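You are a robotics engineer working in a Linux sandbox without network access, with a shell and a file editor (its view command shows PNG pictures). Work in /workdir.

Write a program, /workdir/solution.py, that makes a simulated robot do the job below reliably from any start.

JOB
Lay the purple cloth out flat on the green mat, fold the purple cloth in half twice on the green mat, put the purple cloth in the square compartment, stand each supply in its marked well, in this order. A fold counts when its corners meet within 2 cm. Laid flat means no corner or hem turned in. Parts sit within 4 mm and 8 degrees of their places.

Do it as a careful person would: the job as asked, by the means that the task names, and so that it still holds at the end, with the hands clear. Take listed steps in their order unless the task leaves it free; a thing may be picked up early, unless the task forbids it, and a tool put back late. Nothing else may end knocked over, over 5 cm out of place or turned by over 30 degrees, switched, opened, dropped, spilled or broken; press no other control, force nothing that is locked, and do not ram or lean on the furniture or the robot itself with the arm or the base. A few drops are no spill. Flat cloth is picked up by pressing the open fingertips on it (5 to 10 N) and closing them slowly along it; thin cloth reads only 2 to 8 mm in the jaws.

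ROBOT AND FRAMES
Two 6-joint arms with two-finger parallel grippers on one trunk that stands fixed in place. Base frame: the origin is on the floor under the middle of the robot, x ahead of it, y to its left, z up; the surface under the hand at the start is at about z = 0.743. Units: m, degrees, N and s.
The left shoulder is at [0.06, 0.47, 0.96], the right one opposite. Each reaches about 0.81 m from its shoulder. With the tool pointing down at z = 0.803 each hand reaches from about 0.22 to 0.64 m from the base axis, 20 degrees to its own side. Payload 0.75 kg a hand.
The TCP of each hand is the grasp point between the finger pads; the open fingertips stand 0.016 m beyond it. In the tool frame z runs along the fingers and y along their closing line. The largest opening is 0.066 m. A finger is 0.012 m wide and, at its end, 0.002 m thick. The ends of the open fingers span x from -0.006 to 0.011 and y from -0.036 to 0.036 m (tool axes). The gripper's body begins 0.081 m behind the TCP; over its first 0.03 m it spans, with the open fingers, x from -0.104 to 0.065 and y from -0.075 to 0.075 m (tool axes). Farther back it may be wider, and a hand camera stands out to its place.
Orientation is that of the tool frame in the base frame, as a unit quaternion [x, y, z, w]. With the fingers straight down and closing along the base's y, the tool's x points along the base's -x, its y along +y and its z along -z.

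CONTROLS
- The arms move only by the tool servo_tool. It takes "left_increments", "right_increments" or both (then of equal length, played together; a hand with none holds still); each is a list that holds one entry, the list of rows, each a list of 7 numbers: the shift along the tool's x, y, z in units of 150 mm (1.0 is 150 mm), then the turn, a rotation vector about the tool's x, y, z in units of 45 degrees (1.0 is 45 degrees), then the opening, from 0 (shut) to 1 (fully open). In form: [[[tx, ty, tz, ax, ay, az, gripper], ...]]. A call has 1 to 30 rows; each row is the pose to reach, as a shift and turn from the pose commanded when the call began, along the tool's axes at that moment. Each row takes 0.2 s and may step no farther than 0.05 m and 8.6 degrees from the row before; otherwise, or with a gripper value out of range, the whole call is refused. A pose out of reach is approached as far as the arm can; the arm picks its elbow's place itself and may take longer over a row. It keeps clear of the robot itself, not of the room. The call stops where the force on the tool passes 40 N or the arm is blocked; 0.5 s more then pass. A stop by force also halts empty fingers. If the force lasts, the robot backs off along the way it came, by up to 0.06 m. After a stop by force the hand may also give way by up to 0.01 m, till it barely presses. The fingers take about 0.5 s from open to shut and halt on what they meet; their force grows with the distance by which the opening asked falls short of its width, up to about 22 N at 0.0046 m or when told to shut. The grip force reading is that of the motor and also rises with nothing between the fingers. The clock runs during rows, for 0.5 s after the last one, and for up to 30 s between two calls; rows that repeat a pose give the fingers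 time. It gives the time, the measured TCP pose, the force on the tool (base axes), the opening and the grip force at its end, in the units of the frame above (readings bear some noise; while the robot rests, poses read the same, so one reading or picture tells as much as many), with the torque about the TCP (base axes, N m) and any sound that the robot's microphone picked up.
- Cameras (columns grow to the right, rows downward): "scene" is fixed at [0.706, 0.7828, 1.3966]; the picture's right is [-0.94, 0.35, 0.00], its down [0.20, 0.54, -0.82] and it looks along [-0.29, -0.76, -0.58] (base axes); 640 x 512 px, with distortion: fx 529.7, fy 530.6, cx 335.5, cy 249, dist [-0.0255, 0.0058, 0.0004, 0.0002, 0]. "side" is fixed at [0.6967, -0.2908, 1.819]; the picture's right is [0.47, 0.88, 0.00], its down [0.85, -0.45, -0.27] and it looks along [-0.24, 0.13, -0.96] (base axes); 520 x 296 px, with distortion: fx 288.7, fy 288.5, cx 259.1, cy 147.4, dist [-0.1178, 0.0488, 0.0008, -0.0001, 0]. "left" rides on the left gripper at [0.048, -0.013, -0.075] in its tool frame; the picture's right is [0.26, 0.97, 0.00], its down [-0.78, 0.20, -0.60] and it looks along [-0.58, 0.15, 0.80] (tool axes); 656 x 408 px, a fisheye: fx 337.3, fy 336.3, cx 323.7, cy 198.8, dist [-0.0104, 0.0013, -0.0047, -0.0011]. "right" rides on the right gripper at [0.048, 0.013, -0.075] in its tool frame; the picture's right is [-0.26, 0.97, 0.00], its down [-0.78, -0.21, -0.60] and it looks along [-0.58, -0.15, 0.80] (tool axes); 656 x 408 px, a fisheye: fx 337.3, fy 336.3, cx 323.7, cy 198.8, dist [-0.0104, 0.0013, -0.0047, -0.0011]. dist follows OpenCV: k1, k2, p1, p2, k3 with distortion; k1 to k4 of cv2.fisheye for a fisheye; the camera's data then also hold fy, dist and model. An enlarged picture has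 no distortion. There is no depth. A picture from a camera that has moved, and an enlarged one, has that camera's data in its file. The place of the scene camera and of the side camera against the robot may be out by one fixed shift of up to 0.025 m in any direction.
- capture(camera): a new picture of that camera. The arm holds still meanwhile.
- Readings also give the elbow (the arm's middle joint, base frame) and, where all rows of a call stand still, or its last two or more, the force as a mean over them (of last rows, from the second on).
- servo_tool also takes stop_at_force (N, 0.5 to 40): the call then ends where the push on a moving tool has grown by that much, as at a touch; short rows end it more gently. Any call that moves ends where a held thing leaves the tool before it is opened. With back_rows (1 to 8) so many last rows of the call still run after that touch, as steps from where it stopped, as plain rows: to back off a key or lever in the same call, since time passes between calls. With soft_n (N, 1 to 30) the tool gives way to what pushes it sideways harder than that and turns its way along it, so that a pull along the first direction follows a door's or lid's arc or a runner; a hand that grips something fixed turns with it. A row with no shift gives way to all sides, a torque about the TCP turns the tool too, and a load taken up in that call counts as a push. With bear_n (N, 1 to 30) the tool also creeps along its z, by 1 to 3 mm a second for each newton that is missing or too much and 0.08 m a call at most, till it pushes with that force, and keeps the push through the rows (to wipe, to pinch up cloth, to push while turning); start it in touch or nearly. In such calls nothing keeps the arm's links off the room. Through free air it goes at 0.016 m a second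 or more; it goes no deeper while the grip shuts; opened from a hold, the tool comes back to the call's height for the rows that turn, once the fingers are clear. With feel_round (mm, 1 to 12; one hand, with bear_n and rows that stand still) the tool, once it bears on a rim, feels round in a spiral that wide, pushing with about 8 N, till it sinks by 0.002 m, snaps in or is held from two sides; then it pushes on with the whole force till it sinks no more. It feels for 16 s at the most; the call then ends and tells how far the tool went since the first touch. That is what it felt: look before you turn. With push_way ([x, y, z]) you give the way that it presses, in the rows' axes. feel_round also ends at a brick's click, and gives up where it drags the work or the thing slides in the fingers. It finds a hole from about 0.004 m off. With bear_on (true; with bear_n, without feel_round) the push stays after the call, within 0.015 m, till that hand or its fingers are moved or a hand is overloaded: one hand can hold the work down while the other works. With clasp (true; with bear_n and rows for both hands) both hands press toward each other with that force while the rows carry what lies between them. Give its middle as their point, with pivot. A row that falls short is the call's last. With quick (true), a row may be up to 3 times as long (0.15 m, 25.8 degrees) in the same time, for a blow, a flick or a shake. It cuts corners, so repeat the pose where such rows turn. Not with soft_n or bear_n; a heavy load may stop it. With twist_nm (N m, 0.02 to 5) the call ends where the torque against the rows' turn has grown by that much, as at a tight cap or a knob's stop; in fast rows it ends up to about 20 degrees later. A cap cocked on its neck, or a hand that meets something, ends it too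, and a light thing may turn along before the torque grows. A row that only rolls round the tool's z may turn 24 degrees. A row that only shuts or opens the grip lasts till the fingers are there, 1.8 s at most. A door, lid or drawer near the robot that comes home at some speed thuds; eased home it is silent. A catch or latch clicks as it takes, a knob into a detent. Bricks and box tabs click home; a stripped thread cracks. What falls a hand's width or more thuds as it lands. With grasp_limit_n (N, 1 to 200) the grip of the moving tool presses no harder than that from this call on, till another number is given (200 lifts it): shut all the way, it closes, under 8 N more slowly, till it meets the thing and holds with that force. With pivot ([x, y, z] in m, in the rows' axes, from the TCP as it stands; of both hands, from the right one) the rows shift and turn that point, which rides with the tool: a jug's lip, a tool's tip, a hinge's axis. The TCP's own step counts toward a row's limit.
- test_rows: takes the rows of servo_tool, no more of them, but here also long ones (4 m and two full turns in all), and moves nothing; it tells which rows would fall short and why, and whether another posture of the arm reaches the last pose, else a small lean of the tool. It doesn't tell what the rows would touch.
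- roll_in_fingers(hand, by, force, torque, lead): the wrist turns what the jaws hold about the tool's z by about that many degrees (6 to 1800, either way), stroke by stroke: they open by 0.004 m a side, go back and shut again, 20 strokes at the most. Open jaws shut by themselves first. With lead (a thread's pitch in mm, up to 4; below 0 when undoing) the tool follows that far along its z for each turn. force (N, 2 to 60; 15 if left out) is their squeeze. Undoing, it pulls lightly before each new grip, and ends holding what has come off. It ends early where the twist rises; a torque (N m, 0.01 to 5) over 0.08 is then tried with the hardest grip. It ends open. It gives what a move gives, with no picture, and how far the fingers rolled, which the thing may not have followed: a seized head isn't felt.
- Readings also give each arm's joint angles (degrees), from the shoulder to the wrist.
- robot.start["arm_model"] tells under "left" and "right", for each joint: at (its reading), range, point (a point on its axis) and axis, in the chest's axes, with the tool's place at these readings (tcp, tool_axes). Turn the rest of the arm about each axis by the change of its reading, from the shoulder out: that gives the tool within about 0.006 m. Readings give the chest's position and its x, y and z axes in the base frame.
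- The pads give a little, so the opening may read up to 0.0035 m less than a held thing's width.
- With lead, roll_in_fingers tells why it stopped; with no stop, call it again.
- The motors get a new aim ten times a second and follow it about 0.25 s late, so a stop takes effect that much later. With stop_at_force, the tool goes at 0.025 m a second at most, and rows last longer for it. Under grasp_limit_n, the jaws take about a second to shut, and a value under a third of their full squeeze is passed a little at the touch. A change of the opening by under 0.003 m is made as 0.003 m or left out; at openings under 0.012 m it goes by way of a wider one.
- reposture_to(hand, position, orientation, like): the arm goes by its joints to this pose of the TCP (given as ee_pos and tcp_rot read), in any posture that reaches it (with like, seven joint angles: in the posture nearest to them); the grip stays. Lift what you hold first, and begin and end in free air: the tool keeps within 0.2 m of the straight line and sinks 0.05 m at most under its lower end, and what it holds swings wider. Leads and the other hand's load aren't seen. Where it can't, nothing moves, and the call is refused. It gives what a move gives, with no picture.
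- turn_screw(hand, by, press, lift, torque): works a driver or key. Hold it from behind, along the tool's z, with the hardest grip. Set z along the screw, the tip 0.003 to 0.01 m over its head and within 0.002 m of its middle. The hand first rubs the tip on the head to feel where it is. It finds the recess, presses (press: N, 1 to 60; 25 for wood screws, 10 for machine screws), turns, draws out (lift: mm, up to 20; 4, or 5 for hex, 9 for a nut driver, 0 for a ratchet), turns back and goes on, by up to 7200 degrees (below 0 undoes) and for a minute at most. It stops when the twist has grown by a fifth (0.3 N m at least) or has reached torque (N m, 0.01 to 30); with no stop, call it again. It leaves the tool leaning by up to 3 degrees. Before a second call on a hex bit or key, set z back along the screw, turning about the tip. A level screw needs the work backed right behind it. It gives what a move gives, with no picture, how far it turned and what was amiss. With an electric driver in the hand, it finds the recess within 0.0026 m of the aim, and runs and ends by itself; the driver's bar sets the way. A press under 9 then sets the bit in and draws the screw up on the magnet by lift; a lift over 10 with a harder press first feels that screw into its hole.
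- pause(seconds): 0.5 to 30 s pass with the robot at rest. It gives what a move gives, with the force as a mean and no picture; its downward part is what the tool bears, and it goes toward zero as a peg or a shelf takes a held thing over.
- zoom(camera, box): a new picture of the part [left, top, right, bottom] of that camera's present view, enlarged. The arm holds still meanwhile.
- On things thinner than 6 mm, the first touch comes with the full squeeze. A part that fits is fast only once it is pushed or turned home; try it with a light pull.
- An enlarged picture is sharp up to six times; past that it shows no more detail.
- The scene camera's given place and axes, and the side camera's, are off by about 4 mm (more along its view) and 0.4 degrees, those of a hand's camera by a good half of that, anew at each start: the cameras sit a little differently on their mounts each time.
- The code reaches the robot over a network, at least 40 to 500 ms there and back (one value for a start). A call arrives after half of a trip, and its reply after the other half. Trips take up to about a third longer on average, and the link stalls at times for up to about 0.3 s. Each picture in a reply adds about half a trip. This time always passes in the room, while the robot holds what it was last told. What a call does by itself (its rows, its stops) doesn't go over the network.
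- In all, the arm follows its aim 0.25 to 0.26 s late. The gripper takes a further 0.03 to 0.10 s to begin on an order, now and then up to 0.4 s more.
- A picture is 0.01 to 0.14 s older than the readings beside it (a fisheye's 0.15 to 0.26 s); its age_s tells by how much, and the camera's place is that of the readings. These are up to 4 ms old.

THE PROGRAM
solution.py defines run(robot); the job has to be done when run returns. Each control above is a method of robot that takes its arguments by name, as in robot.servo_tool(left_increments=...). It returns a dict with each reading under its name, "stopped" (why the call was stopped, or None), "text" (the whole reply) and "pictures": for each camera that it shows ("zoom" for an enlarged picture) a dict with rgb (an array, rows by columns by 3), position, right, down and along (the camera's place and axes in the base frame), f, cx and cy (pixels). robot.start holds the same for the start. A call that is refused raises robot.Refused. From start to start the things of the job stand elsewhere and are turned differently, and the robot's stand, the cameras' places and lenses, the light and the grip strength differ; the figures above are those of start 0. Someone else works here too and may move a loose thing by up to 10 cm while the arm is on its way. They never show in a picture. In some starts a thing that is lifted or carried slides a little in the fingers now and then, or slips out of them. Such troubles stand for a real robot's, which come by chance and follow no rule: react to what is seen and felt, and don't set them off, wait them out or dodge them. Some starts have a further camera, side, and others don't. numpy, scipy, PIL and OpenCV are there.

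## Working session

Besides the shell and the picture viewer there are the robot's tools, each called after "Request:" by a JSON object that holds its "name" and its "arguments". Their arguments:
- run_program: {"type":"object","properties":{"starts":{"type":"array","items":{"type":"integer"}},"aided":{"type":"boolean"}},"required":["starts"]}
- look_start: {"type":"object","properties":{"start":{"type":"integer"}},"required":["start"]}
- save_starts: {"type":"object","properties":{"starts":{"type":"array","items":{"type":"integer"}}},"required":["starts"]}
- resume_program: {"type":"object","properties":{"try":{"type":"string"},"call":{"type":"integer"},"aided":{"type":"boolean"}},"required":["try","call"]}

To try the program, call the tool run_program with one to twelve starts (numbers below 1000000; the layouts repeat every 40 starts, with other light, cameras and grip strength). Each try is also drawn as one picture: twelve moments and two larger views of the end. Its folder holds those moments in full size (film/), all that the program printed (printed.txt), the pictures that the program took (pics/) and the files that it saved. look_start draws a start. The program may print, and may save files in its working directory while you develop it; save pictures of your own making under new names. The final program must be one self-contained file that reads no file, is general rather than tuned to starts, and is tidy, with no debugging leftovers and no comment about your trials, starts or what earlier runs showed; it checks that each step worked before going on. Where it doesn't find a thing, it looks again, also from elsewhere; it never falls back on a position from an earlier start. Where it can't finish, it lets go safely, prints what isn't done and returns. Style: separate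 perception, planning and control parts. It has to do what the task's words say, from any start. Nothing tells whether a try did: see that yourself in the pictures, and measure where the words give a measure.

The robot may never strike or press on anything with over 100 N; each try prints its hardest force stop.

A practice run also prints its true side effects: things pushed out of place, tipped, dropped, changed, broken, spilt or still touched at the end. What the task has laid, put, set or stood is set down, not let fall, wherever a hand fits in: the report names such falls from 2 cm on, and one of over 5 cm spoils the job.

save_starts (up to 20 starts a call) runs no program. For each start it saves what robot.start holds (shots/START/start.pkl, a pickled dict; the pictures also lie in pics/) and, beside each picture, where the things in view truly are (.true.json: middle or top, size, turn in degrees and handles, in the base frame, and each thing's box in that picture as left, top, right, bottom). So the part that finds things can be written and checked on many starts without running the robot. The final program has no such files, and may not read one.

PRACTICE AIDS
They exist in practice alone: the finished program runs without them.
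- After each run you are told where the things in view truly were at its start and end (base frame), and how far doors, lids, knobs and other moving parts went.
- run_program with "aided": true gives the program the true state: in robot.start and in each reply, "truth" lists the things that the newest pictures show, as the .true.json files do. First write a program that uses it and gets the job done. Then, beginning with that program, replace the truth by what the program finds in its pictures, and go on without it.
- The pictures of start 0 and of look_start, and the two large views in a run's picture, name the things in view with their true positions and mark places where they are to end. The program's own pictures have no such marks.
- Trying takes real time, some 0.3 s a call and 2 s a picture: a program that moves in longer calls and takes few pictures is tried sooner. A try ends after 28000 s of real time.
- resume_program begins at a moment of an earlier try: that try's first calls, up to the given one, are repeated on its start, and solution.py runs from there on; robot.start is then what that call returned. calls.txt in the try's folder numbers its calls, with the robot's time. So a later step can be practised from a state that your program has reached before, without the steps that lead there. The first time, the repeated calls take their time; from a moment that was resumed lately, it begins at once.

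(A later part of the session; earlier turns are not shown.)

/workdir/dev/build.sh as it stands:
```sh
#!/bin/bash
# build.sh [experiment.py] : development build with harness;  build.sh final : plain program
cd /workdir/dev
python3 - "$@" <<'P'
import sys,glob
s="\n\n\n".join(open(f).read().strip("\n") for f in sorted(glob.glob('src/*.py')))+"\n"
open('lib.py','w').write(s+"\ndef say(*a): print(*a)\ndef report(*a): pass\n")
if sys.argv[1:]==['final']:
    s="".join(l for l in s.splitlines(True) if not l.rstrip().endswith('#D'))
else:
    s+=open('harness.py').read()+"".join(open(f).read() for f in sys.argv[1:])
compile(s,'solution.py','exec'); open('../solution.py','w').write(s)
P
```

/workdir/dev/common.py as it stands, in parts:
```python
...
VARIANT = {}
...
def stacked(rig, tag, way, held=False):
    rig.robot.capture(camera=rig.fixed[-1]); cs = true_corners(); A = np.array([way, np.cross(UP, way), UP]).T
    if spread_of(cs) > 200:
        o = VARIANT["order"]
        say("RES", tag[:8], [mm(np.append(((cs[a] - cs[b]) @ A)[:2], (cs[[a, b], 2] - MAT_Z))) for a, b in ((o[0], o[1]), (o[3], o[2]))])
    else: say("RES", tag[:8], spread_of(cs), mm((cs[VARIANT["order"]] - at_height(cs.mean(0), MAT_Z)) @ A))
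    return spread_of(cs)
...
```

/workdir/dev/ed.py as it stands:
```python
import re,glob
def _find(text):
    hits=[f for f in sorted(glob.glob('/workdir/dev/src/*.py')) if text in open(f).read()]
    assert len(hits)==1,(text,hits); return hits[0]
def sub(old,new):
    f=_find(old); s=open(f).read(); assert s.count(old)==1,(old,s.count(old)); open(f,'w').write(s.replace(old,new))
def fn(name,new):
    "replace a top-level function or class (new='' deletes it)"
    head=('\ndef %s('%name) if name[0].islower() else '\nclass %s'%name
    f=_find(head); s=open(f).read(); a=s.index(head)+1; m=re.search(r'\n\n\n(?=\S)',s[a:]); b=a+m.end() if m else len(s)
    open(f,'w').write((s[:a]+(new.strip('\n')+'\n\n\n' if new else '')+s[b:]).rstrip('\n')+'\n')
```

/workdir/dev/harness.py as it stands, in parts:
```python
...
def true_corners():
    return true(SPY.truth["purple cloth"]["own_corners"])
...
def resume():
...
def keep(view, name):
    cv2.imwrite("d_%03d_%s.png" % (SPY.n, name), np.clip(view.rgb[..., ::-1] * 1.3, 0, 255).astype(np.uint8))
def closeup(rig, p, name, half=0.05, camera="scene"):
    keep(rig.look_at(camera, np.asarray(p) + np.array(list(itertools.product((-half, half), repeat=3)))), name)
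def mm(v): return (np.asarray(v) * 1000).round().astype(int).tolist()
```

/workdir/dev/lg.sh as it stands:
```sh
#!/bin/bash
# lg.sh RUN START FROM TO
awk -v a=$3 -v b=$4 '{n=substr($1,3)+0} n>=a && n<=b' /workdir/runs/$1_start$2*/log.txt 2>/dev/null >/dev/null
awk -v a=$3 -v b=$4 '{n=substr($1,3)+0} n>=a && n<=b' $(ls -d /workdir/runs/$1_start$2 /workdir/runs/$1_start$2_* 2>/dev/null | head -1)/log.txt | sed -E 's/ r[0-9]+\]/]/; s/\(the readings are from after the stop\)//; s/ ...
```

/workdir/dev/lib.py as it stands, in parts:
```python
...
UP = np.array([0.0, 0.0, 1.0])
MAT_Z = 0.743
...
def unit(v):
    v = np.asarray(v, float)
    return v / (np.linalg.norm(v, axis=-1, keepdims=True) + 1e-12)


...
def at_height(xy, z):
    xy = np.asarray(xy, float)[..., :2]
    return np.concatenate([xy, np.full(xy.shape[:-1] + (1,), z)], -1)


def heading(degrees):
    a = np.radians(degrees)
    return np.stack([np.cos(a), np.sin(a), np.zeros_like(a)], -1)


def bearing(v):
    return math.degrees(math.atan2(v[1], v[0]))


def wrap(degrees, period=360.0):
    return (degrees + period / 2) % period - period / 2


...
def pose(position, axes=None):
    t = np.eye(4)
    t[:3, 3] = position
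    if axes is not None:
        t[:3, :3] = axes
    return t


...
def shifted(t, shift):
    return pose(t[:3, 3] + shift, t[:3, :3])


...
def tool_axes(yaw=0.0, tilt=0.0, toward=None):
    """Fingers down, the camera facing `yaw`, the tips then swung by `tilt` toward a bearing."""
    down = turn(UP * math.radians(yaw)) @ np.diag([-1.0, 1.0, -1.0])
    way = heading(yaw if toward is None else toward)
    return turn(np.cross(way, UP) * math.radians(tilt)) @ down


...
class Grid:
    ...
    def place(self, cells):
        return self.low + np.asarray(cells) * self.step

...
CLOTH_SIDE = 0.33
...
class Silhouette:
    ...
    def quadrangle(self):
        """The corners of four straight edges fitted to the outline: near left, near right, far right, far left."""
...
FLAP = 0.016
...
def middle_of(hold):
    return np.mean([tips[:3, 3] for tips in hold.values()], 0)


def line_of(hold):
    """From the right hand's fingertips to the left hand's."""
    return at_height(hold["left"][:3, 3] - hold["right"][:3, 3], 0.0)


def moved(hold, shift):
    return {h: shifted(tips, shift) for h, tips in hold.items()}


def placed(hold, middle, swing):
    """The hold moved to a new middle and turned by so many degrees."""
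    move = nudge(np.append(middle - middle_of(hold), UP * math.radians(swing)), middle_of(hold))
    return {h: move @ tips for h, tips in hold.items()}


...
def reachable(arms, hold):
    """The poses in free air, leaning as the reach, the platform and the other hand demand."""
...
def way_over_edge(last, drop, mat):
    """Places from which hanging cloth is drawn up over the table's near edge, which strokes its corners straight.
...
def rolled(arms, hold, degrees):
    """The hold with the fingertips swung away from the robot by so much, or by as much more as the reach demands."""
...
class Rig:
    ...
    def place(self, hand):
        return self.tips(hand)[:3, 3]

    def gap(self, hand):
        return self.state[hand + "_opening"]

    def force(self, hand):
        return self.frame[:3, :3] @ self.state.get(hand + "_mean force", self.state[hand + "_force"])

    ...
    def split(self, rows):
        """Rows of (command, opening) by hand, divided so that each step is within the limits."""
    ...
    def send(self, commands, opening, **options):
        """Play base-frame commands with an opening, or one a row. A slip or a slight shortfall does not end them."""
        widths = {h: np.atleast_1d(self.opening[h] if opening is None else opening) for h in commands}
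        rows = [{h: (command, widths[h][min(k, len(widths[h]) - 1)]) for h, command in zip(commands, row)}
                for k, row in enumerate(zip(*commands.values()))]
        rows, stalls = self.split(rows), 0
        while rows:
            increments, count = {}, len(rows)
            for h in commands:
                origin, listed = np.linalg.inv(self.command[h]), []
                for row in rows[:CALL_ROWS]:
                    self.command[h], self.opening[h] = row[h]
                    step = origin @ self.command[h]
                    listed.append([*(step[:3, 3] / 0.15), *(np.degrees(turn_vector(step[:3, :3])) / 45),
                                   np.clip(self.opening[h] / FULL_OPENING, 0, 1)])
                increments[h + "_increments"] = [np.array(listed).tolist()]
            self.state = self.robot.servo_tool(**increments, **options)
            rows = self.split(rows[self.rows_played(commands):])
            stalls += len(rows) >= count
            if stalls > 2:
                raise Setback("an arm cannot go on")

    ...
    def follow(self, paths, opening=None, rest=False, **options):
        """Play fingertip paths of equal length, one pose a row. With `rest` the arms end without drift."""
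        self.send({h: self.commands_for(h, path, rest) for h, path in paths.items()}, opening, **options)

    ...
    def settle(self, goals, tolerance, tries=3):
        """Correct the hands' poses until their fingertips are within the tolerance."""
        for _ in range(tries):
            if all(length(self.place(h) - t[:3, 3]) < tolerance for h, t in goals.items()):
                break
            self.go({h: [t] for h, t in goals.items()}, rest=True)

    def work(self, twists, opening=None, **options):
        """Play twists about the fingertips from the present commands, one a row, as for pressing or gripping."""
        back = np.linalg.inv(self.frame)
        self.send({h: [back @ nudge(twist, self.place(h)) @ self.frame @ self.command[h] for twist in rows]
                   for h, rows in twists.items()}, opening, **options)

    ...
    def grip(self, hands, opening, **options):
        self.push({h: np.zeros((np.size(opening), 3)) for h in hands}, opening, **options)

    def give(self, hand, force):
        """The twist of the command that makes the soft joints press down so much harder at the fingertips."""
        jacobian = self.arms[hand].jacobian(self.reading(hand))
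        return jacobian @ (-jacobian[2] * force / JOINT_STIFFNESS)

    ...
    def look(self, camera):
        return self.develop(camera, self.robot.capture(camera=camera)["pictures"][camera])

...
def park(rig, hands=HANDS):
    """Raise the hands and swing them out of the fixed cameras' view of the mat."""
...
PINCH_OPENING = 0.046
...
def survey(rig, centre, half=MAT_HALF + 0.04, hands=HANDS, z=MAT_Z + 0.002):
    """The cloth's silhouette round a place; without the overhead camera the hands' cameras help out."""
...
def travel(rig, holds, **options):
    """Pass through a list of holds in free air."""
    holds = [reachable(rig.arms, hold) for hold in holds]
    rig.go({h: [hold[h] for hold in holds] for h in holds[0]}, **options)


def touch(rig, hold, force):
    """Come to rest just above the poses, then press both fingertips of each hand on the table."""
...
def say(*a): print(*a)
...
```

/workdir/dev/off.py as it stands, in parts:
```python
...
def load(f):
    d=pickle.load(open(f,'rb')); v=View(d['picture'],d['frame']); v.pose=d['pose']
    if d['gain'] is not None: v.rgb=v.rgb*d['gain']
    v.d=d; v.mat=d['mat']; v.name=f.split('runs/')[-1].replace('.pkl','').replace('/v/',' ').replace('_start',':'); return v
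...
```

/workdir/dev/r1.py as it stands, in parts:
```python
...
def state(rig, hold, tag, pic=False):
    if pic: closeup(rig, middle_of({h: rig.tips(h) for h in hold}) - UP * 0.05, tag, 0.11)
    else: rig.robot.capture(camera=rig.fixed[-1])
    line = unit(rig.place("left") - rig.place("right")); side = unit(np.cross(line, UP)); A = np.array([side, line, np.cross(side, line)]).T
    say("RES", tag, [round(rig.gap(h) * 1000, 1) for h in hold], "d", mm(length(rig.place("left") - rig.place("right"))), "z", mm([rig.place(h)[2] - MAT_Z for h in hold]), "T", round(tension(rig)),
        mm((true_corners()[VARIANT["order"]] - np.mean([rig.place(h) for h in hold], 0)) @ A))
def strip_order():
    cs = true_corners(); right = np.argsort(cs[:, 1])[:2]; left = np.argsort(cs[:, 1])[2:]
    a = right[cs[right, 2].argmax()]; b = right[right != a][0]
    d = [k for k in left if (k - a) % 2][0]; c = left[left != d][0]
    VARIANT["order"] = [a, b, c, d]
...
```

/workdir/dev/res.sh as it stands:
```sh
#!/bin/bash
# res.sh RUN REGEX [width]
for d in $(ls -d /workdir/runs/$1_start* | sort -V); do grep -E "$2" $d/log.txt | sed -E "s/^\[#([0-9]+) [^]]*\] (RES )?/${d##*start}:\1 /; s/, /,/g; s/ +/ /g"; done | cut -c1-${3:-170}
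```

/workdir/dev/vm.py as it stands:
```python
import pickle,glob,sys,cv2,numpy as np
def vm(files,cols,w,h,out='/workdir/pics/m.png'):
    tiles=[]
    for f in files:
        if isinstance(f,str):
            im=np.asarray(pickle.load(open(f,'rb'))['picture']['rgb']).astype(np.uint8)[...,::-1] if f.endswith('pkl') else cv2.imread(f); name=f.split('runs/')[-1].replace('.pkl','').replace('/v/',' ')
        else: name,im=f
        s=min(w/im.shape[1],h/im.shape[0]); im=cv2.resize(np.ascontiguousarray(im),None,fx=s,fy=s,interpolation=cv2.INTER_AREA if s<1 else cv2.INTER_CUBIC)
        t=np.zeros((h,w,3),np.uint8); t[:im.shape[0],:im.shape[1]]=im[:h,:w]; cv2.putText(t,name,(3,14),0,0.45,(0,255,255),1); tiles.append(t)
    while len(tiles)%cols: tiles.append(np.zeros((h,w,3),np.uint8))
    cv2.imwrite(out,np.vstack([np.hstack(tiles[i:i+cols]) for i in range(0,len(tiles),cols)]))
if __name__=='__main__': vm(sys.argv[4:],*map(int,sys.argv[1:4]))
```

```bash
cd /workdir/dev; cp -r src old/src_run042; python3 - <<'E'
from ed import *
sub('''        """Play base-frame commands with an opening, or one a row. A slip or a slight shortfall does not end them."""
        widths = {h: np.atleast_1d(self.opening[h] if opening is None else opening) for h in commands}
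''','''        """Play base-frame commands with an opening or one a row, for all or by hand. Slips do not end them."""
        if not isinstance(opening, dict):
            opening = {} if opening is None else dict.fromkeys(commands, opening)
        widths = {h: np.atleast_1d(opening.get(h, self.opening[h])) for h in commands}
''')
E
cat > x.py <<'E'
def experiment(robot):
    rig, mat = resume(); shape = survey(rig, mat); strip_order(); o = VARIANT["order"]
    q = at_height(shape.quadrangle(), MAT_Z); M, C = (q[0] + q[1]) / 2, (q[2] + q[3]) / 2; inward = unit(C - M); side = np.cross(UP, inward)
    A = np.array([inward, side, UP]).T
    hold = {"left": pose(M + inward * 0.014, tool_axes(bearing(inward), 41.0)), "right": pose(C - inward * 0.015, tool_axes(bearing(inward), 4.0))}
    def tell(tag, pics=True):
        if pics: keep(rig.look("left"), tag + "L")
        closeup(rig, M + inward * 0.03 + UP * 0.015, tag, 0.05)
        say("RES", tag, [round(rig.gap(h) * 1000, 1) for h in hold], round(rig.force("left")[2]), mm((rig.place("left") - M) @ A), mm((true_corners()[o] - M) @ A))
    L = lambda x, y, z: pose(M + A @ [x, y, z], hold["left"][:3, :3])
    say("RES before", mm((true_corners()[o] - M) @ A))
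    F = 15.0; Z = np.zeros(6)
    travel(rig, [moved(hold, UP * 0.09), moved(hold, UP * 0.012)], opening=PINCH_OPENING, rest=True)
    touch(rig, hold, F)
    rig.grip(hold, np.linspace(0.042, 0.018, 7))
    rig.work({"left": [-rig.give("left", F) + np.pad(UP * 0.008, (0, 3))] * 5, "right": [-rig.give("right", F * e) for e in (0, 0, 0.3, 0.6, 1.0)]},
             {"left": [0.018, 0.018, 0.018, 0.064], "right": [0.014, 0.010, 0.0]})
    tell("one")
    touch(rig, {"left": hold["left"]}, F)
    rig.work({"left": [Z] * 8, "right": np.linspace(Z, np.pad(UP * 0.012, (0, 3)), 8)}, {"left": np.linspace(0.06, 0.028, 8)})
    tell("two")
    W = 0.034; y = -W / 2 - 0.003
    rig.follow({"left": [L(0.014, 0, 0.01), L(0.012, 0, 0.012), L(0.0, 0, 0.012), L(-0.014, 0, 0.012), L(-0.016, y / 2, 0.010), L(-0.016, y, 0.008)]}, [0.028, 0.028, W], rest=True)
    rig.settle({"left": L(-0.016, y, 0.008)}, 0.002, 2); tell("out")
    rig.follow({"left": [L(x, y, 0.008) for x in np.linspace(-0.01, 0.010, 5)]}, rest=True); tell("in")
    widths = np.linspace(W, 0.0, 8)[1:]
    rig.follow({"left": [L(0.010, -w / 2 - 0.003, 0.008) for w in widths]}, widths, rest=True); tell("shut")
    hold["left"] = L(0.010, -0.003, -0.004)
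    hang_and_lay(rig, hold, np.array([max(0.35, mat[0] - 0.10), mat[1] - 0.09, MAT_Z]) + [CLOTH_SIDE / 4 - FLAP, 0.0, 0.01], mat)
    stacked(rig, "released", heading(0.0)); closeup(rig, true_corners().mean(0) + [0.07, -0.07, 0], "end", 0.09)
def hang_and_lay(rig, hold, crease, mat):
    way, drop, swing = heading(0.0), CLOTH_SIDE / 2 - 0.01, wrap(90 - bearing(line_of(hold)))
    travel(rig, [rolled(rig.arms, moved(hold, UP * height), 0.0) for height in (0.03, 0.05, 0.18)], pace=0.03)
    state(rig, hold, "hang", True)
    turning = [rolled(rig.arms, placed(hold, middle_of(hold) + UP * 0.18, part), 0.0)
               for part in np.linspace(0, swing, 2 + int(abs(swing) / 20))[1:]]
    course = [rolled(rig.arms, placed(hold, place, swing), -10.0) for place in way_over_edge(crease, drop, mat)]
    travel(rig, turning + course[:2], pace=0.03)
    state(rig, hold, "turned")
    travel(rig, course[2:], pace=0.02, rest=True)
    stacked(rig, "laid", way); closeup(rig, rig.place("left"), "laid", 0.06)
    leaving = ((0.012, 0.002, 0.0, 0), (0.02, 0.006, 0.002, 0.003), (0.028, 0.012, 0.008, 0.012), (0.034, 0.02, 0.02, 0.025), (0.034, 0.03, 0.05, 0.04))
    holds = [reachable(rig.arms, {h: shifted(t, UP * (up + width / 2 * abs(t[2, 1])) + way * out + heading(90.0) * aside * (h == "left")) for h, t in course[-1].items()})
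             for width, out, up, aside in leaving]
    rig.follow({h: [step[h] for step in holds] for h in hold}, [l[0] for l in leaving])
    park(rig)
E
./build.sh common.py r1.py x.py
```

```text
(no output)
```

Request:
{"name": "resume_program", "arguments": {"try": "038_start257", "call": 119, "aided": true}}

```text
start 257: the program ran to its end; ended at 244 s after 47 calls; force stops 0; side effects: none; picture: runs/043_start257/film.png
truly, at the start (base frame, m): purple cloth middle [0.533, 0.312, 0.766], its own corners [[0.482, 0.407, 0.741], [0.488, 0.288, 0.741], [0.468, 0.223, 0.741], [0.558, 0.383, 0.756]], 18% lying open; green mat top [0.425, -0.04, 0.743], turned -90.0 degrees; square compartment top [0.452, -0.395, 0.745], turned -90.0 degrees; small foam ball middle [0.276, 0.293, 0.762], turned -73.0 degrees; small glue pot middle [0.319, 0.213, 0.761], turned 55.0 degrees; blue pin tube middle [0.369, 0.327, 0.764], turned 68.0 degrees; red ribbon roll middle [0.388, 0.434, 0.755], turned 10.0 degrees; gold thread bobbin middle [0.379, 0.236, 0.76], turned 75.0 degrees
truly, at the end (base frame, m): purple cloth middle [0.331, -0.168, 0.751], its own corners [[0.241, -0.256, 0.751], [0.276, -0.045, 0.744], [0.271, -0.049, 0.744], [0.319, -0.218, 0.744]], 33% lying open; green mat top [0.425, -0.04, 0.743], turned -90.0 degrees; square compartment top [0.452, -0.395, 0.745], turned -90.0 degrees; small foam ball middle [0.276, 0.293, 0.762], turned -73.0 degrees; small glue pot middle [0.319, 0.213, 0.761], turned 55.0 degrees; blue pin tube middle [0.369, 0.327, 0.764], turned 68.0 degrees; red ribbon roll middle [0.388, 0.434, 0.755], turned 10.0 degrees; gold thread bobbin middle [0.379, 0.236, 0.76], turned 75.0 degrees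; wooden kit case middle [0.41, -0.395, 0.752], turned -90.0 degrees
```

```bash
cd /workdir/dev; cut -c1-230 ../runs/043_start257/log.txt; ls ../runs/043_start257/d_*; cd ../runs/043_start257; python3 ../../dev/vm.py 4 480 320 d_*oneL.png d_*twoL.png d_*outL.png d_*inL.png d_*one.png d_*two.png d_*out.png d_*in.png d_*shutL.png d_*shut.png d_*hang.png d_*laid.png
```

```text
[#0 182s r1] RESUME /workdir/runs/042_start257/log.pkl
[#2 184s r3] CHECKPOINT resumed
[#4 184s r6] RES before [[2, -165, 3], [3, -171, 1], [3, 168, 1], [4, 171, 4]]
[#8 193s r33]   step [(20.1, -0.5), (16.3, 0.1)]
[#9 194s r41]   step [(17.3, -0.5), (16.2, -0.1)]
[#10 195s r49]   step [(18.0, 0.1), (15.6, -0.1)]
[#10 195s r49]   force {'l': [0.2, -1.1, 5.5], 'r': [1.8, 1.6, 1.6]} [array([-2.7,  8.7, 18. ]), array([-7.1, -8.3, 15.6])] level [0.1, -0.1]
[#11 198s r70] REPLY servo_tool ['stopped in row 7 (left hand): the held thing left the tool; the commanded pose is now the measured one']
[#15 201s r92] RES one [63.7, 3.0] 0 [17, -3, 8] [[12, -152, 3], [12, -157, 1], [1, 154, 1], [2, 156, 4]]
[#18 206s r110]   step [(11.9, -0.4)]
[#19 206s r114]   step [(10.8, -0.3)]
[#20 207s r118]   step [(15.4, -0.1)]
[#20 207s r118]   force {'l': [0.7, -1.2, 5.8]} [array([ 0.1,  4.8, 15.4])] level [-0.1]
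[#23 210s r135] RES two [26.1, 3.0] 15 [14, -3, 6] [[11, -153, 3], [11, -158, 1], [-16, 131, 1], [-16, 134, 4]]
[#28 215s r168] RES out [34.0, 3.0] 1 [-17, -21, 12] [[9, -152, 3], [9, -157, 1], [-15, 133, 1], [-14, 136, 4]]
[#31 218s r187] RES in [34.0, 3.0] 1 [10, -23, 17] [[9, -152, 3], [9, -157, 1], [-15, 133, 1], [-14, 136, 4]]
[#34 221s r214] RES shut [2.6, 3.0] 0 [10, -3, 5] [[-3, -140, 3], [-3, -144, 1], [-10, 141, 1], [-9, 144, 4]]
[#36 224s r237] RES hang [2.0, 3.0] d 147 z [177, 188] T 5 [[-16, 84, -140], [-48, -63, -187], [49, -53, -186], [15, 78, -151]]
[#38 230s r286] RES turned [1.7, 2.6] d 144 z [174, 178] T 5 [[1, 87, -143], [35, -96, -178], [115, -75, -178], [-5, 78, -153]]
[#40 235s r327] RES laid [[36, 210, 1, 7], [-48, 168, 1, 1]]
[#46 243s r354] RES released [[35, 211, 1, 8], [-48, 169, 1, 1]]
[#47 243s r355] END
../runs/043_start257/d_014_oneL.png
../runs/043_start257/d_015_one.png
../runs/043_start257/d_022_twoL.png
../runs/043_start257/d_023_two.png
../runs/043_start257/d_027_outL.png
../runs/043_start257/d_028_out.png
../runs/043_start257/d_030_inL.png
../runs/043_start257/d_031_in.png
../runs/043_start257/d_033_shutL.png
../runs/043_start257/d_034_shut.png
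../runs/043_start257/d_036_hang.png
../runs/043_start257/d_041_laid.png
../runs/043_start257/d_047_end.png
```

View /workdir/pics/m.png

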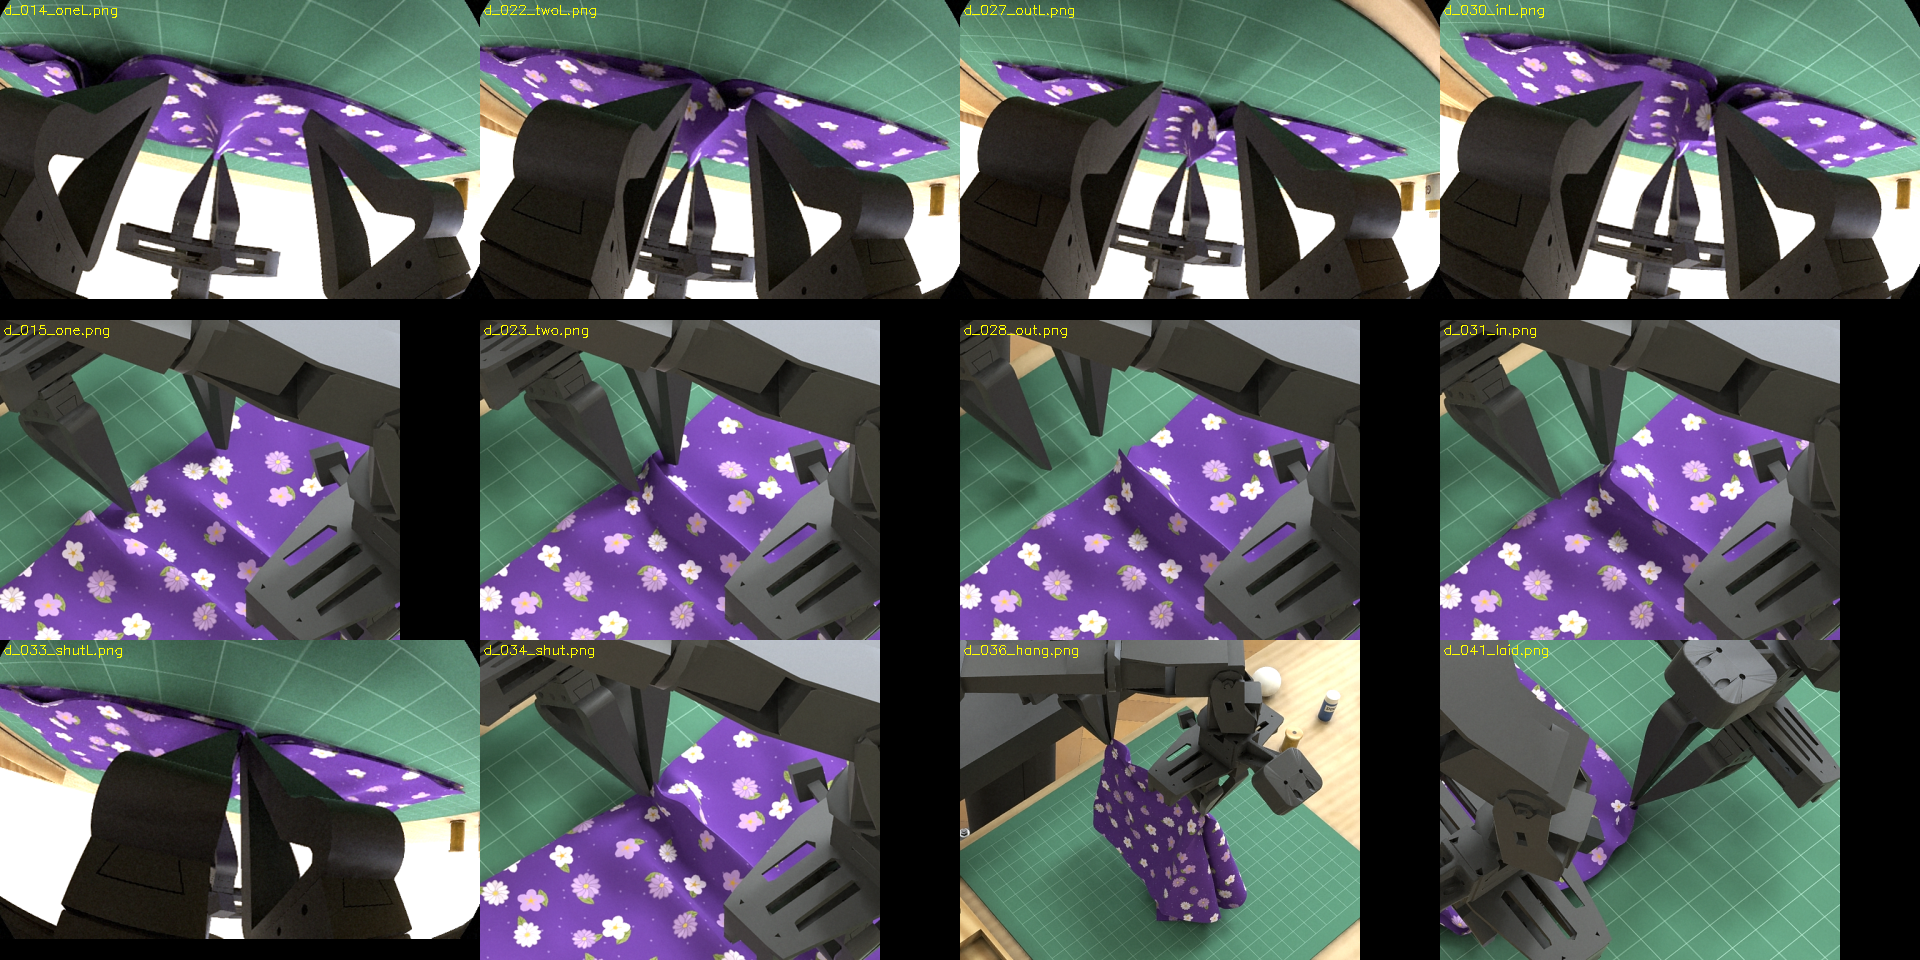

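```bash
cd /workdir/dev; for r in 036 038 039; do echo RUN $r; ./res.sh $r "RES (released [0-9]|boxed|slid [0-9]+ \[\[|dragged|fold2|pinch 2)" 175; done
```

```text
RUN 036
200:210 fold2 [234,226,161,160]
200:211 released 125 [[26,51,3],[-24,-35,-1],[-25,-63,-3],[23,47,2]]
201:151 fold2 [201,168,160,219]
201:152 released 94 [[2,40,1],[-49,-35,2],[33,-41,1],[13,36,1]]
202:215 fold2 [216,208,160,170]
202:216 released 115 [[-1,43,3],[-31,-59,1],[8,-26,1],[23,42,1]]
 shape = fold_in_half(rig,shape,mat,np.array([max(0.35,mat[0] - 0.10),mat[1] - 0.09,MAT_Z]),2); draw(shape,{},"F2"); checkpoint(rig,"F2"); say("RES fold2",mm(shape.sides())); 
203:153 fold2 [171,171,167,176]
203:154 released 26 [[9,4,15],[-10,-3,2],[-9,-9,1],[9,9,1]]
203:165 slid 26 [[9,5,15],[-9,-4,3],[-7,-10,1],[7,10,1]]
203:174 dragged 23 [[11,2,17],[-7,-4,7],[-6,-9,4],[2,12,3]]
203:185 boxed 25 [[13,2,17],[-8,-5,7],[-6,-9,4],[1,12,3]]
205:147 fold2 [170,165,163,173]
205:148 released 19 [[3,7,16],[-8,6,10],[-1,-9,8],[6,-4,1]]
205:167 slid 19 [[-7,3,17],[-5,-9,10],[9,-1,8],[3,7,1]]
205:177 dragged 92 [[47,-2,7],[34,-14,3],[-38,14,1],[-45,3,4]]
205:187 boxed 91 [[47,-3,7],[34,-15,3],[-37,14,1],[-44,4,4]]
206:161 fold2 [210,241,210,241]
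206:162 released 145 [[5,54,9],[-60,-24,14],[53,-82,1],[3,51,2]]
 shape = fold_in_half(rig,shape,mat,np.array([max(0.35,mat[0] - 0.10),mat[1] - 0.09,MAT_Z]),2); draw(shape,{},"F2"); checkpoint(rig,"F2"); say("RES fold2",mm(shape.sides())); 
 shape = fold_in_half(rig,shape,mat,np.array([max(0.35,mat[0] - 0.10),mat[1] - 0.09,MAT_Z]),2); draw(shape,{},"F2"); checkpoint(rig,"F2"); say("RES fold2",mm(shape.sides())); 
210:160 fold2 [215,234,164,203]
210:161 released 117 [[24,39,16],[-26,-49,14],[-26,-45,-3],[28,54,1]]
211:258 fold2 [211,223,211,223]
211:259 released 152 [[30,68,1],[-36,-54,13],[-22,-73,18],[29,60,1]]
212:183 fold2 [172,167,167,181]
212:184 released 22 [[4,6,10],[-9,-7,7],[-6,-4,1],[10,3,1]]
212:196 slid 21 [[5,7,10],[-8,-6,7],[-6,-3,1],[10,4,1]]
212:206 dragged 64 [[39,20,27],[-16,-13,27],[-16,-6,23],[-6,-1,3]]
212:221 boxed 77 [[49,18,25],[-21,-13,23],[-19,-6,20],[-9,2,3]]
RUN 038
245:187 pinch 2 15.0 [3.2,3.8] [[-136,94],[-150,78],[143,89],[133,87]]
245:199 fold2 [171,174,168,169] [[8,4,3,2],[2,2,3,2]]
245:200 released 40 [[-7,11,12],[-14,-7,1],[-4,3,4],[26,-7,1]]
245:212 slid 39 [[-8,10,12],[-13,-8,1],[-4,3,3],[26,-4,1]]
245:233 slid 39 [[-1,11,13],[-16,-8,1],[-7,3,3],[23,-5,1]]
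245:244 dragged 29 [[10,11,16],[-6,-12,9],[0,2,10],[-4,-2,3]]
245:257 boxed 28 [[10,10,16],[-6,-12,9],[0,3,10],[-3,-1,3]]
248:195 pinch 2 10.0 [2.7,3.8] [[-146,75],[-161,71],[152,81],[152,83]]
248:219 pinch 2 12.0 [10.2,2.9] [[-137,80],[-152,77],[149,76],[149,75]]
248:238 pinch 2 14.0 [3.9,3.2] [[-138,73],[-153,70],[143,81],[146,79]]
248:248 fold2 [169,167,170,179] [[12,5,5,4],[2,2,2,2]]
248:249 released 23 [[11,4,5],[-8,-5,5],[-10,-6,3],[6,6,2]]
248:261 slid 24 [[12,3,5],[-8,-4,5],[-10,-5,3],[6,6,3]]
250:231 pinch 2 10.0 [3.7,2.2] [[-141,87],[-152,82],[149,84],[149,80]]
250:251 pinch 2 12.0 [7.3,3.3] [[-128,86],[-139,82],[134,86],[134,81]]
251:166 pinch 2 15.0 [3.4,2.9] [[-146,85],[-152,86],[145,83],[142,85]]
251:190 pinch 2 17.0 [4.5,4.1] [[-139,82],[-146,83],[143,85],[130,90]]
251:200 fold2 [172,168,170,179] [[14,5,4,3],[2,3,2,3]]
251:201 released 27 [[8,8,10],[-8,-1,2],[-9,-12,1],[8,6,1]]
251:213 slid 26 [[8,8,11],[-8,-2,3],[-7,-11,1],[7,6,1]]
251:241 slid 37 [[17,10,12],[-10,-3,4],[-10,-13,1],[4,6,2]]
251:251 dragged 43 [[27,8,17],[-9,-4,12],[-10,-12,10],[-7,7,9]]
251:264 boxed 44 [[26,10,16],[-9,-4,11],[-10,-13,8],[-6,6,7]]
252:180 pinch 2 10.0 [3.7,3.7] [[-157,79],[-162,74],[150,88],[141,90]]
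252:192 fold2 [171,164,168,183] [[18,1,3,4],[3,3,2,2]]
252:193 released 32 [[1,5,7],[-14,-16,13],[5,6,6],[9,5,3]]
253:296 pinch 2 15.0 [2.5,3.6] [[-157,79],[-158,72],[158,80],[146,85]]
253:317 pinch 2 17.0 [9.5,4.8] [[-152,79],[-145,79],[150,79],[136,83]]
253:336 pinch 2 19.0 [10.1,2.2] [[-153,70],[-146,71],[146,80],[133,84]]
254:148 pinch 2 10.0 [2.7,3.1] [[-152,76],[-162,72],[155,83],[151,87]]
254:165 pinch 2 12.0 [2.7,3.1] [[-153,76],[-160,73],[158,70],[152,76]]
254:185 pinch 2 14.0 [3.5,2.7] [[-149,80],[-154,81],[149,82],[128,95]]
254:205 pinch 2 16.0 [9.0,9.0] [[-150,76],[-154,77],[147,82],[132,91]]
255:202 pinch 2 15.0 [3.1,3.3] [[-142,90],[-155,80],[143,92],[138,93]]
255:223 pinch 2 17.0 [4.3,4.1] [[-133,84],[-146,76],[133,84],[122,87]]
255:233 fold2 [173,171,165,167] [[10,2,6,3],[5,3,2,6]]
255:234 released 36 [[-5,-1,10],[-12,-8,6],[-4,-1,1],[20,10,1]]
255:246 slid 36 [[-3,-2,12],[-11,-9,6],[-4,-1,1],[18,11,1]]
255:274 slid 35 [[6,0,11],[-13,-10,6],[-7,-1,1],[15,10,1]]
256:124 pinch 2 10.0 [2.6,3.3] [[-155,80],[-166,74],[154,84],[146,94]]
256:144 pinch 2 12.0 [2.6,6.9] [[-156,78],[-164,74],[151,74],[147,82]]
256:164 pinch 2 14.0 [4.0,2.6] [[-150,83],[-153,84],[149,76],[134,88]]
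256:185 pinch 2 16.0 [4.0,4.0] [[-142,82],[-143,83],[134,81],[119,92]]
256:197 fold2 [170,170,167,177] [[6,4,4,5],[2,2,2,2]]
256:198 released 29 [[-7,0,5],[-4,5,1],[-6,-10,1],[19,5,1]]
256:210 slid 29 [[-6,-1,5],[-4,4,1],[-6,-10,1],[17,6,1]]
256:236 slid 29 [[-4,1,5],[-5,4,1],[-7,-10,1],[18,5,1]]
256:246 dragged 60 [[27,0,14],[24,5,10],[-32,-8,16],[-20,1,16]]
256:257 boxed 68 [[33,1,10],[21,5,9],[-34,-8,17],[-21,1,16]]
257:133 pinch 2 15.0 [3.6,3.3] [[-151,80],[-155,81],[150,88],[152,88]]
257:145 fold2 [173,173,166,166] [[6,4,4,3],[3,2,2,2]]
257:146 released 10 [[4,1,4],[-6,-2,3],[0,1,3],[3,1,1]]
257:159 slid 12 [[5,1,4],[-6,-3,3],[0,1,3],[3,1,1]]
257:196 slid 19 [[12,0,5],[-7,-2,3],[-3,1,3],[-1,1,1]]
257:207 dragged 21 [[15,0,8],[-4,-3,7],[-5,0,5],[-5,2,3]]
257:220 boxed 21 [[15,1,9],[-5,-3,7],[-5,0,5],[-5,2,3]]
259:159 pinch 2 15.0 [3.7,3.3] [[-154,78],[-153,77],[150,89],[145,89]]
259:171 fold2 [185,172,170,175] [[6,19,5,5],[3,4,2,3]]
259:172 released 25 [[5,10,15],[-5,-2,1],[-8,-8,4],[8,-1,1]]
259:286 pinch 2 15.0 [3.4,3.2] [[-151,83],[-154,81],[149,85],[152,86]]
RUN 039
281:148 pinch 2 14.0 62 5.0 [8.6,3.7] [[-145,76],[-152,77],[134,69],[146,80]]
281:156 fold2 [178,169,169,176] [[13,8,8,3],[2,2,4,3]]
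281:157 released 31 [[10,11,14],[-7,-2,1],[-5,-13,1],[3,3,1]]
281:170 slid 31 [[11,11,13],[-7,0,1],[-6,-12,1],[3,3,1]]
281:179 dragged 34 [[17,12,16],[-5,1,6],[-5,-11,5],[-6,-1,3]]
282:143 pinch 2 14.0 54 0.0 [8.7,3.0] [[-147,76],[-155,78],[143,88],[147,88]]
282:153 fold2 [173,170,165,181] [[8,7,2,8],[2,2,3,2]]
282:154 released 22 [[9,5,10],[-8,1,4],[-7,-8,1],[6,1,1]]
282:166 slid 22 [[8,6,10],[-7,0,4],[-6,-8,1],[5,2,1]]
282:179 dragged 28 [[18,4,14],[-6,0,7],[-6,-8,5],[-6,3,3]]
284:167 pinch 2 14.0 62 0.0 [8.7,7.2] [[-140,80],[-151,78],[146,77],[143,73]]
284:175 fold2 [210,209,162,202] [[38,42,3,9],[31,21,5,23]]
284:176 released 119 [[29,54,2],[-31,-48,-8],[-15,-37,-1],[15,31,1]]
287:150 pinch 2 14.0 62 5.0 [9.9,3.3] [[-145,70],[-152,70],[130,62],[142,77]]
287:158 fold2 [207,217,165,157] [[2,53,3,8],[36,32,3,2]]
287:159 released 114 [[20,57,15],[-33,-40,2],[-5,-54,6],[18,38,9]]
289:161 pinch 2 14.0 58 5.0 [4.0,3.1] [[-145,87],[-143,89],[141,85],[133,85]]
289:169 fold2 [191,173,166,167] [[4,22,1,2],[7,6,4,3]]
289:170 released 35 [[1,13,6],[2,13,4],[-11,-19,3],[7,-6,1]]
291:131 pinch 2 14.0 54 5.0 [9.1,3.6] [[-140,69],[-151,68],[144,85],[148,86]]
291:139 fold2 [202,201,161,177] [[11,35,1,4],[24,14,3,2]]
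291:140 released 102 [[29,37,5],[-23,-47,-1],[-25,-37,-3],[20,46,1]]
292:156 pinch 2 14.0 58 0.0 [8.4,4.7] [[-142,73],[-151,69],[148,80],[148,78]]
292:164 fold2 [169,170,166,179] [[5,5,8,7],[2,3,3,3]]
292:165 released 23 [[11,1,12],[-8,-7,2],[-7,1,1],[5,4,3]]
292:177 slid 22 [[11,2,12],[-8,-7,2],[-8,1,1],[4,4,3]]
292:200 slid 31 [[19,2,10],[-10,-8,3],[-9,1,1],[2,5,3]]
294:153 pinch 2 14.0 54 0.0 [3.6,3.2] [[-143,66],[-150,65],[145,88],[149,90]]
294:163 fold2 [176,170,164,174] [[6,11,5,3],[2,3,2,3]]
294:164 released 17 [[6,-1,18],[-4,-7,5],[-3,1,4],[1,7,4]]
294:186 slid 21 [[10,-1,18],[-5,-7,5],[-5,1,4],[0,6,4]]
296:137 pinch 2 14.0 62 0.0 [3.8,3.2] [[-142,79],[-139,79],[140,76],[126,74]]
296:145 fold2 [166,165,169,176] [[9,2,3,7],[3,2,2,2]]
296:146 released 30 [[3,6,25],[-1,3,18],[-13,-7,3],[12,-1,9]]
296:159 slid 30 [[4,5,24],[-1,2,17],[-13,-8,3],[11,-1,9]]
296:168 dragged 27 [[10,10,19],[3,3,18],[-9,-8,11],[-4,-5,10]]
296:180 boxed 39 [[18,15,15],[2,0,23],[-13,-8,11],[-8,-5,10]]
297:128 pinch 2 14.0 54 5.0 [4.2,7.5] [[-145,85],[-154,83],[146,80],[147,81]]
297:138 fold2 [195,175,168,174] [[7,23,4,3],[11,6,2,3]]
297:139 released 32 [[8,14,1],[-6,11,1],[-5,-14,1],[3,-10,1]]
```

```bash
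cd /workdir/runs; python3 ../dev/vm.py 4 480 400 $(for d in 039_start282 039_start292 039_start281 039_start294 038_start257 038_start251 038_start248 038_start256; do ls $d/d_*Fs.png | sed -n 2p; done); cd ../dev; for r in 036 038 039; do ./res.sh $r "RES nipped \[\('r', [0-9.]+, 31" 100; done | tr '\n' ' '; python3 - <<'E'
import pickle,glob
for d in "039_start282 039_start292 039_start281 039_start294 038_start257 038_start251 038_start248 038_start256".split():
    o=[]
    for ck in ("F1","F2","box"):
        try: o.append(round(pickle.load(open(f'/workdir/runs/{d}/ck_{ck}.pkl','rb'))['truth']['purple cloth']['top_z']-0.743,3))
        except Exception as e: o.append(None)
    print(d,o)
E
```

```text
281:177 nipped [('r',7.3,31,0)] 282:177 nipped [('r',3.0,31,0)] 292:184 nipped [('r',2.2,31,0)] 294:193 nipped [('r',3.2,31,0)] 296:166 nipped [('r',3.0,31,0)] 039_start282 [0.013, 0.022, None]
039_start292 [0.012, 0.023, None]
039_start281 [0.013, 0.025, None]
039_start294 [0.015, 0.018, None]
038_start257 [0.012, 0.024, 0.02]
038_start251 [0.013, 0.025, 0.032]
038_start248 [0.013, 0.025, None]
038_start256 [0.009, 0.02, 0.026]
```

View /workdir/pics/m.png

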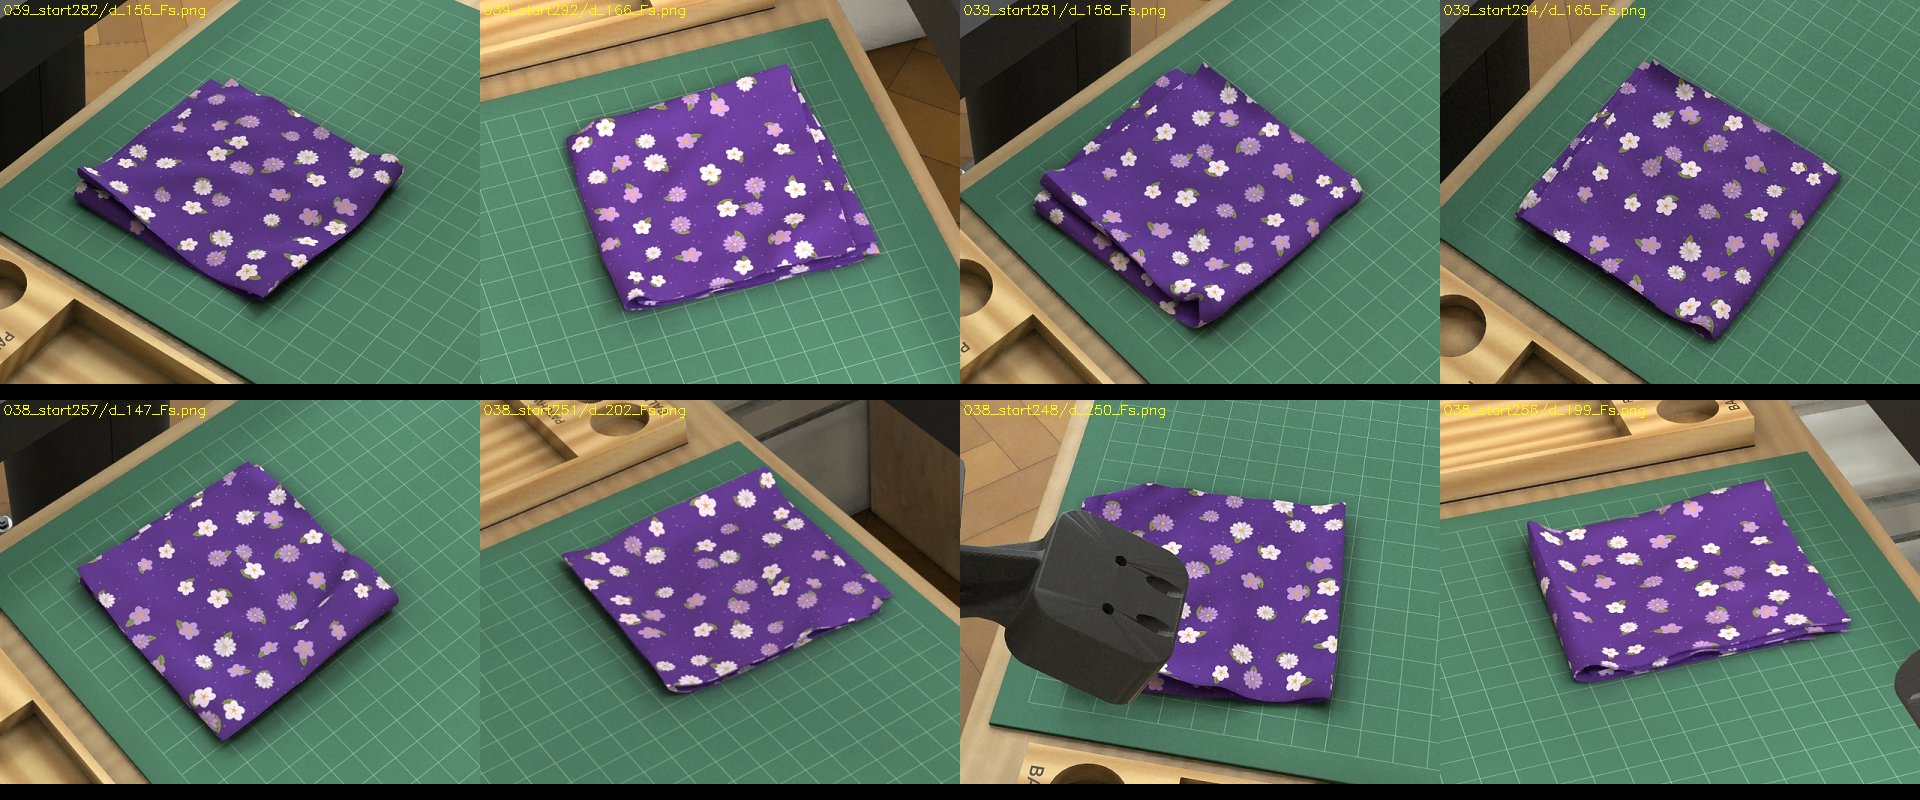

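```bash
cd /workdir/dev; for a in "036 205 168 178" "036 212 197 207" "038 256 237 247" "036 203 166 175" "039 282 167 180" "039 281 171 180" "038 257 197 208" "038 251 242 252" "038 245 234 245"; do echo "== $a"; ./lg.sh $a 150 | grep -E "edge|force|nip|gap|REPLY"; done; grep -n "CREASE_BITE =" old/src_run03*/50*; sed -n 150,158p ../runs/039_start282/calls.txt | cut -c1-100; grep -E "cams|F2" ../runs/039_start282/log.txt; cd ../runs; python3 ../dev/vm.py 4 480 380 036_start205/d_*rel.png 036_start212/d_*rel.png 038_start256/d_*rel.png 036_start203/d_*rel.png 039_start282/d_*rel.png 039_start281/d_*rel.png 038_start257/d_*rel.png 038_start251/d_*rel.png
```

```text
== 036 205 168 178
[#169 238s]   edge right 1
[#172 242s]   first force [array([ 1. , -1.3, 16.5])]
[#172 242s]   force {'r': [1.3, 1.1, 2.4]} [array([ 1. , -1.3, 16.5])] level [4.2]
[#175 247s] RES nipped [('r', 2.3, 24, 0)]
== 036 212 197 207
[#198 347s]   edge right 1
[#200 351s]   first force [array([ 1.9,  0.2, 14.7])]
[#200 351s]   force {'r': [0.6, 0.4, 1.5]} [array([ 1.9,  0.2, 14.7])] level [4.1]
[#204 357s] RES nipped [('r', 1.8, 24, 0)]
== 038 256 237 247
[#238 363s]   edge right 0
[#241 366s]   force {'r': [1.1, -0.9, 2.0]} [array([-1.8, -1. , 12.7])] level [0.7]
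[#244 371s] RES nipped [('r', 2.6, 46, 0)]
== 036 203 166 175
[#167 257s]   edge right 1
[#169 260s]   first force [array([-0.1,  0.7, 14.6])]
[#169 260s]   force {'r': [1.3, 1.3, 1.0]} [array([-0.1,  0.7, 14.6])] level [3.6]
[#172 265s] RES nipped [('r', 2.9, 30, 0)]
== 039 282 167 180
[#168 284s]   edge right 1
[#173 290s]   force {'r': [0.6, -0.5, 2.0]} [array([-2.4, -1.5,  8.6])] level [4.4]
[#177 296s] RES nipped [('r', 3.0, 31, 0)]
== 039 281 171 180
[#172 259s]   edge right 0
[#174 261s]   force {'r': [-0.6, -0.6, 1.3]} [array([-4.4, -3.3, 12.8])] level [4.3]
[#177 266s] RES nipped [('r', 7.3, 31, 0)]
== 038 257 197 208
[#198 298s]   edge right 0
[#201 302s]   force {'r': [1.0, -0.7, 1.7]} [array([-1.9,  0. , 14.4])] level [4.5]
[#205 309s] RES nipped [('r', 3.6, 30, 0)]
== 038 251 242 252
[#243 342s]   edge right 0
[#245 344s]   force {'r': [0.8, -0.4, 1.5]} [array([-2.4, -0.1, 12.5])] level [4.5]
[#249 351s] RES nipped [('r', 2.7, 30, 0)]
== 038 245 234 245
[#235 323s]   edge right 0
[#238 326s]   force {'r': [1.1, 0.2, 2.0]} [array([-6.6, -3.9, 10.6])] level [4.6]
[#242 331s] RES nipped [('r', 3.2, 30, 0)]
old/src_run039/50_cloth_plan.py:16:CREASE_BITE = 0.031
150 260.6 s reposture_to
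151 261.6 s reposture_to
152 261.8 s zoom
153 262.1 s zoom
154 262.7 s capture
155 263.0 s zoom
156 263.4 s zoom
157 263.7 s zoom
158 267.7 s servo_tool
[#20 26s r56] RES cams ['scene', 'side']
[#153 262s r1272] CHECKPOINT F2[ WARN:0@0.047] global loadsave.cpp:275 findDecoder imread_('039_start282/d_*rel.png'): can't open/read file: check file path/integrity
Traceback (most recent call last):
  File "/workdir/runs/../dev/vm.py", line 12, in <module>
    if __name__=='__main__': vm(sys.argv[4:],*map(int,sys.argv[1:4]))
                             ~~^^^^^^^^^^^^^^^^^^^^^^^^^^^^^^^^^^^^^^
  File "/workdir/runs/../dev/vm.py", line 8, in vm
    s=min(w/im.shape[1],h/im.shape[0]); im=cv2.resize(np.ascontiguousarray(im),None,fx=s,fy=s,interpolation=cv2.INTER_AREA if s<1 else cv2.INTER_CUBIC)
            ^^^^^^^^
AttributeError: 'NoneType' object has no attribute 'shape'
```

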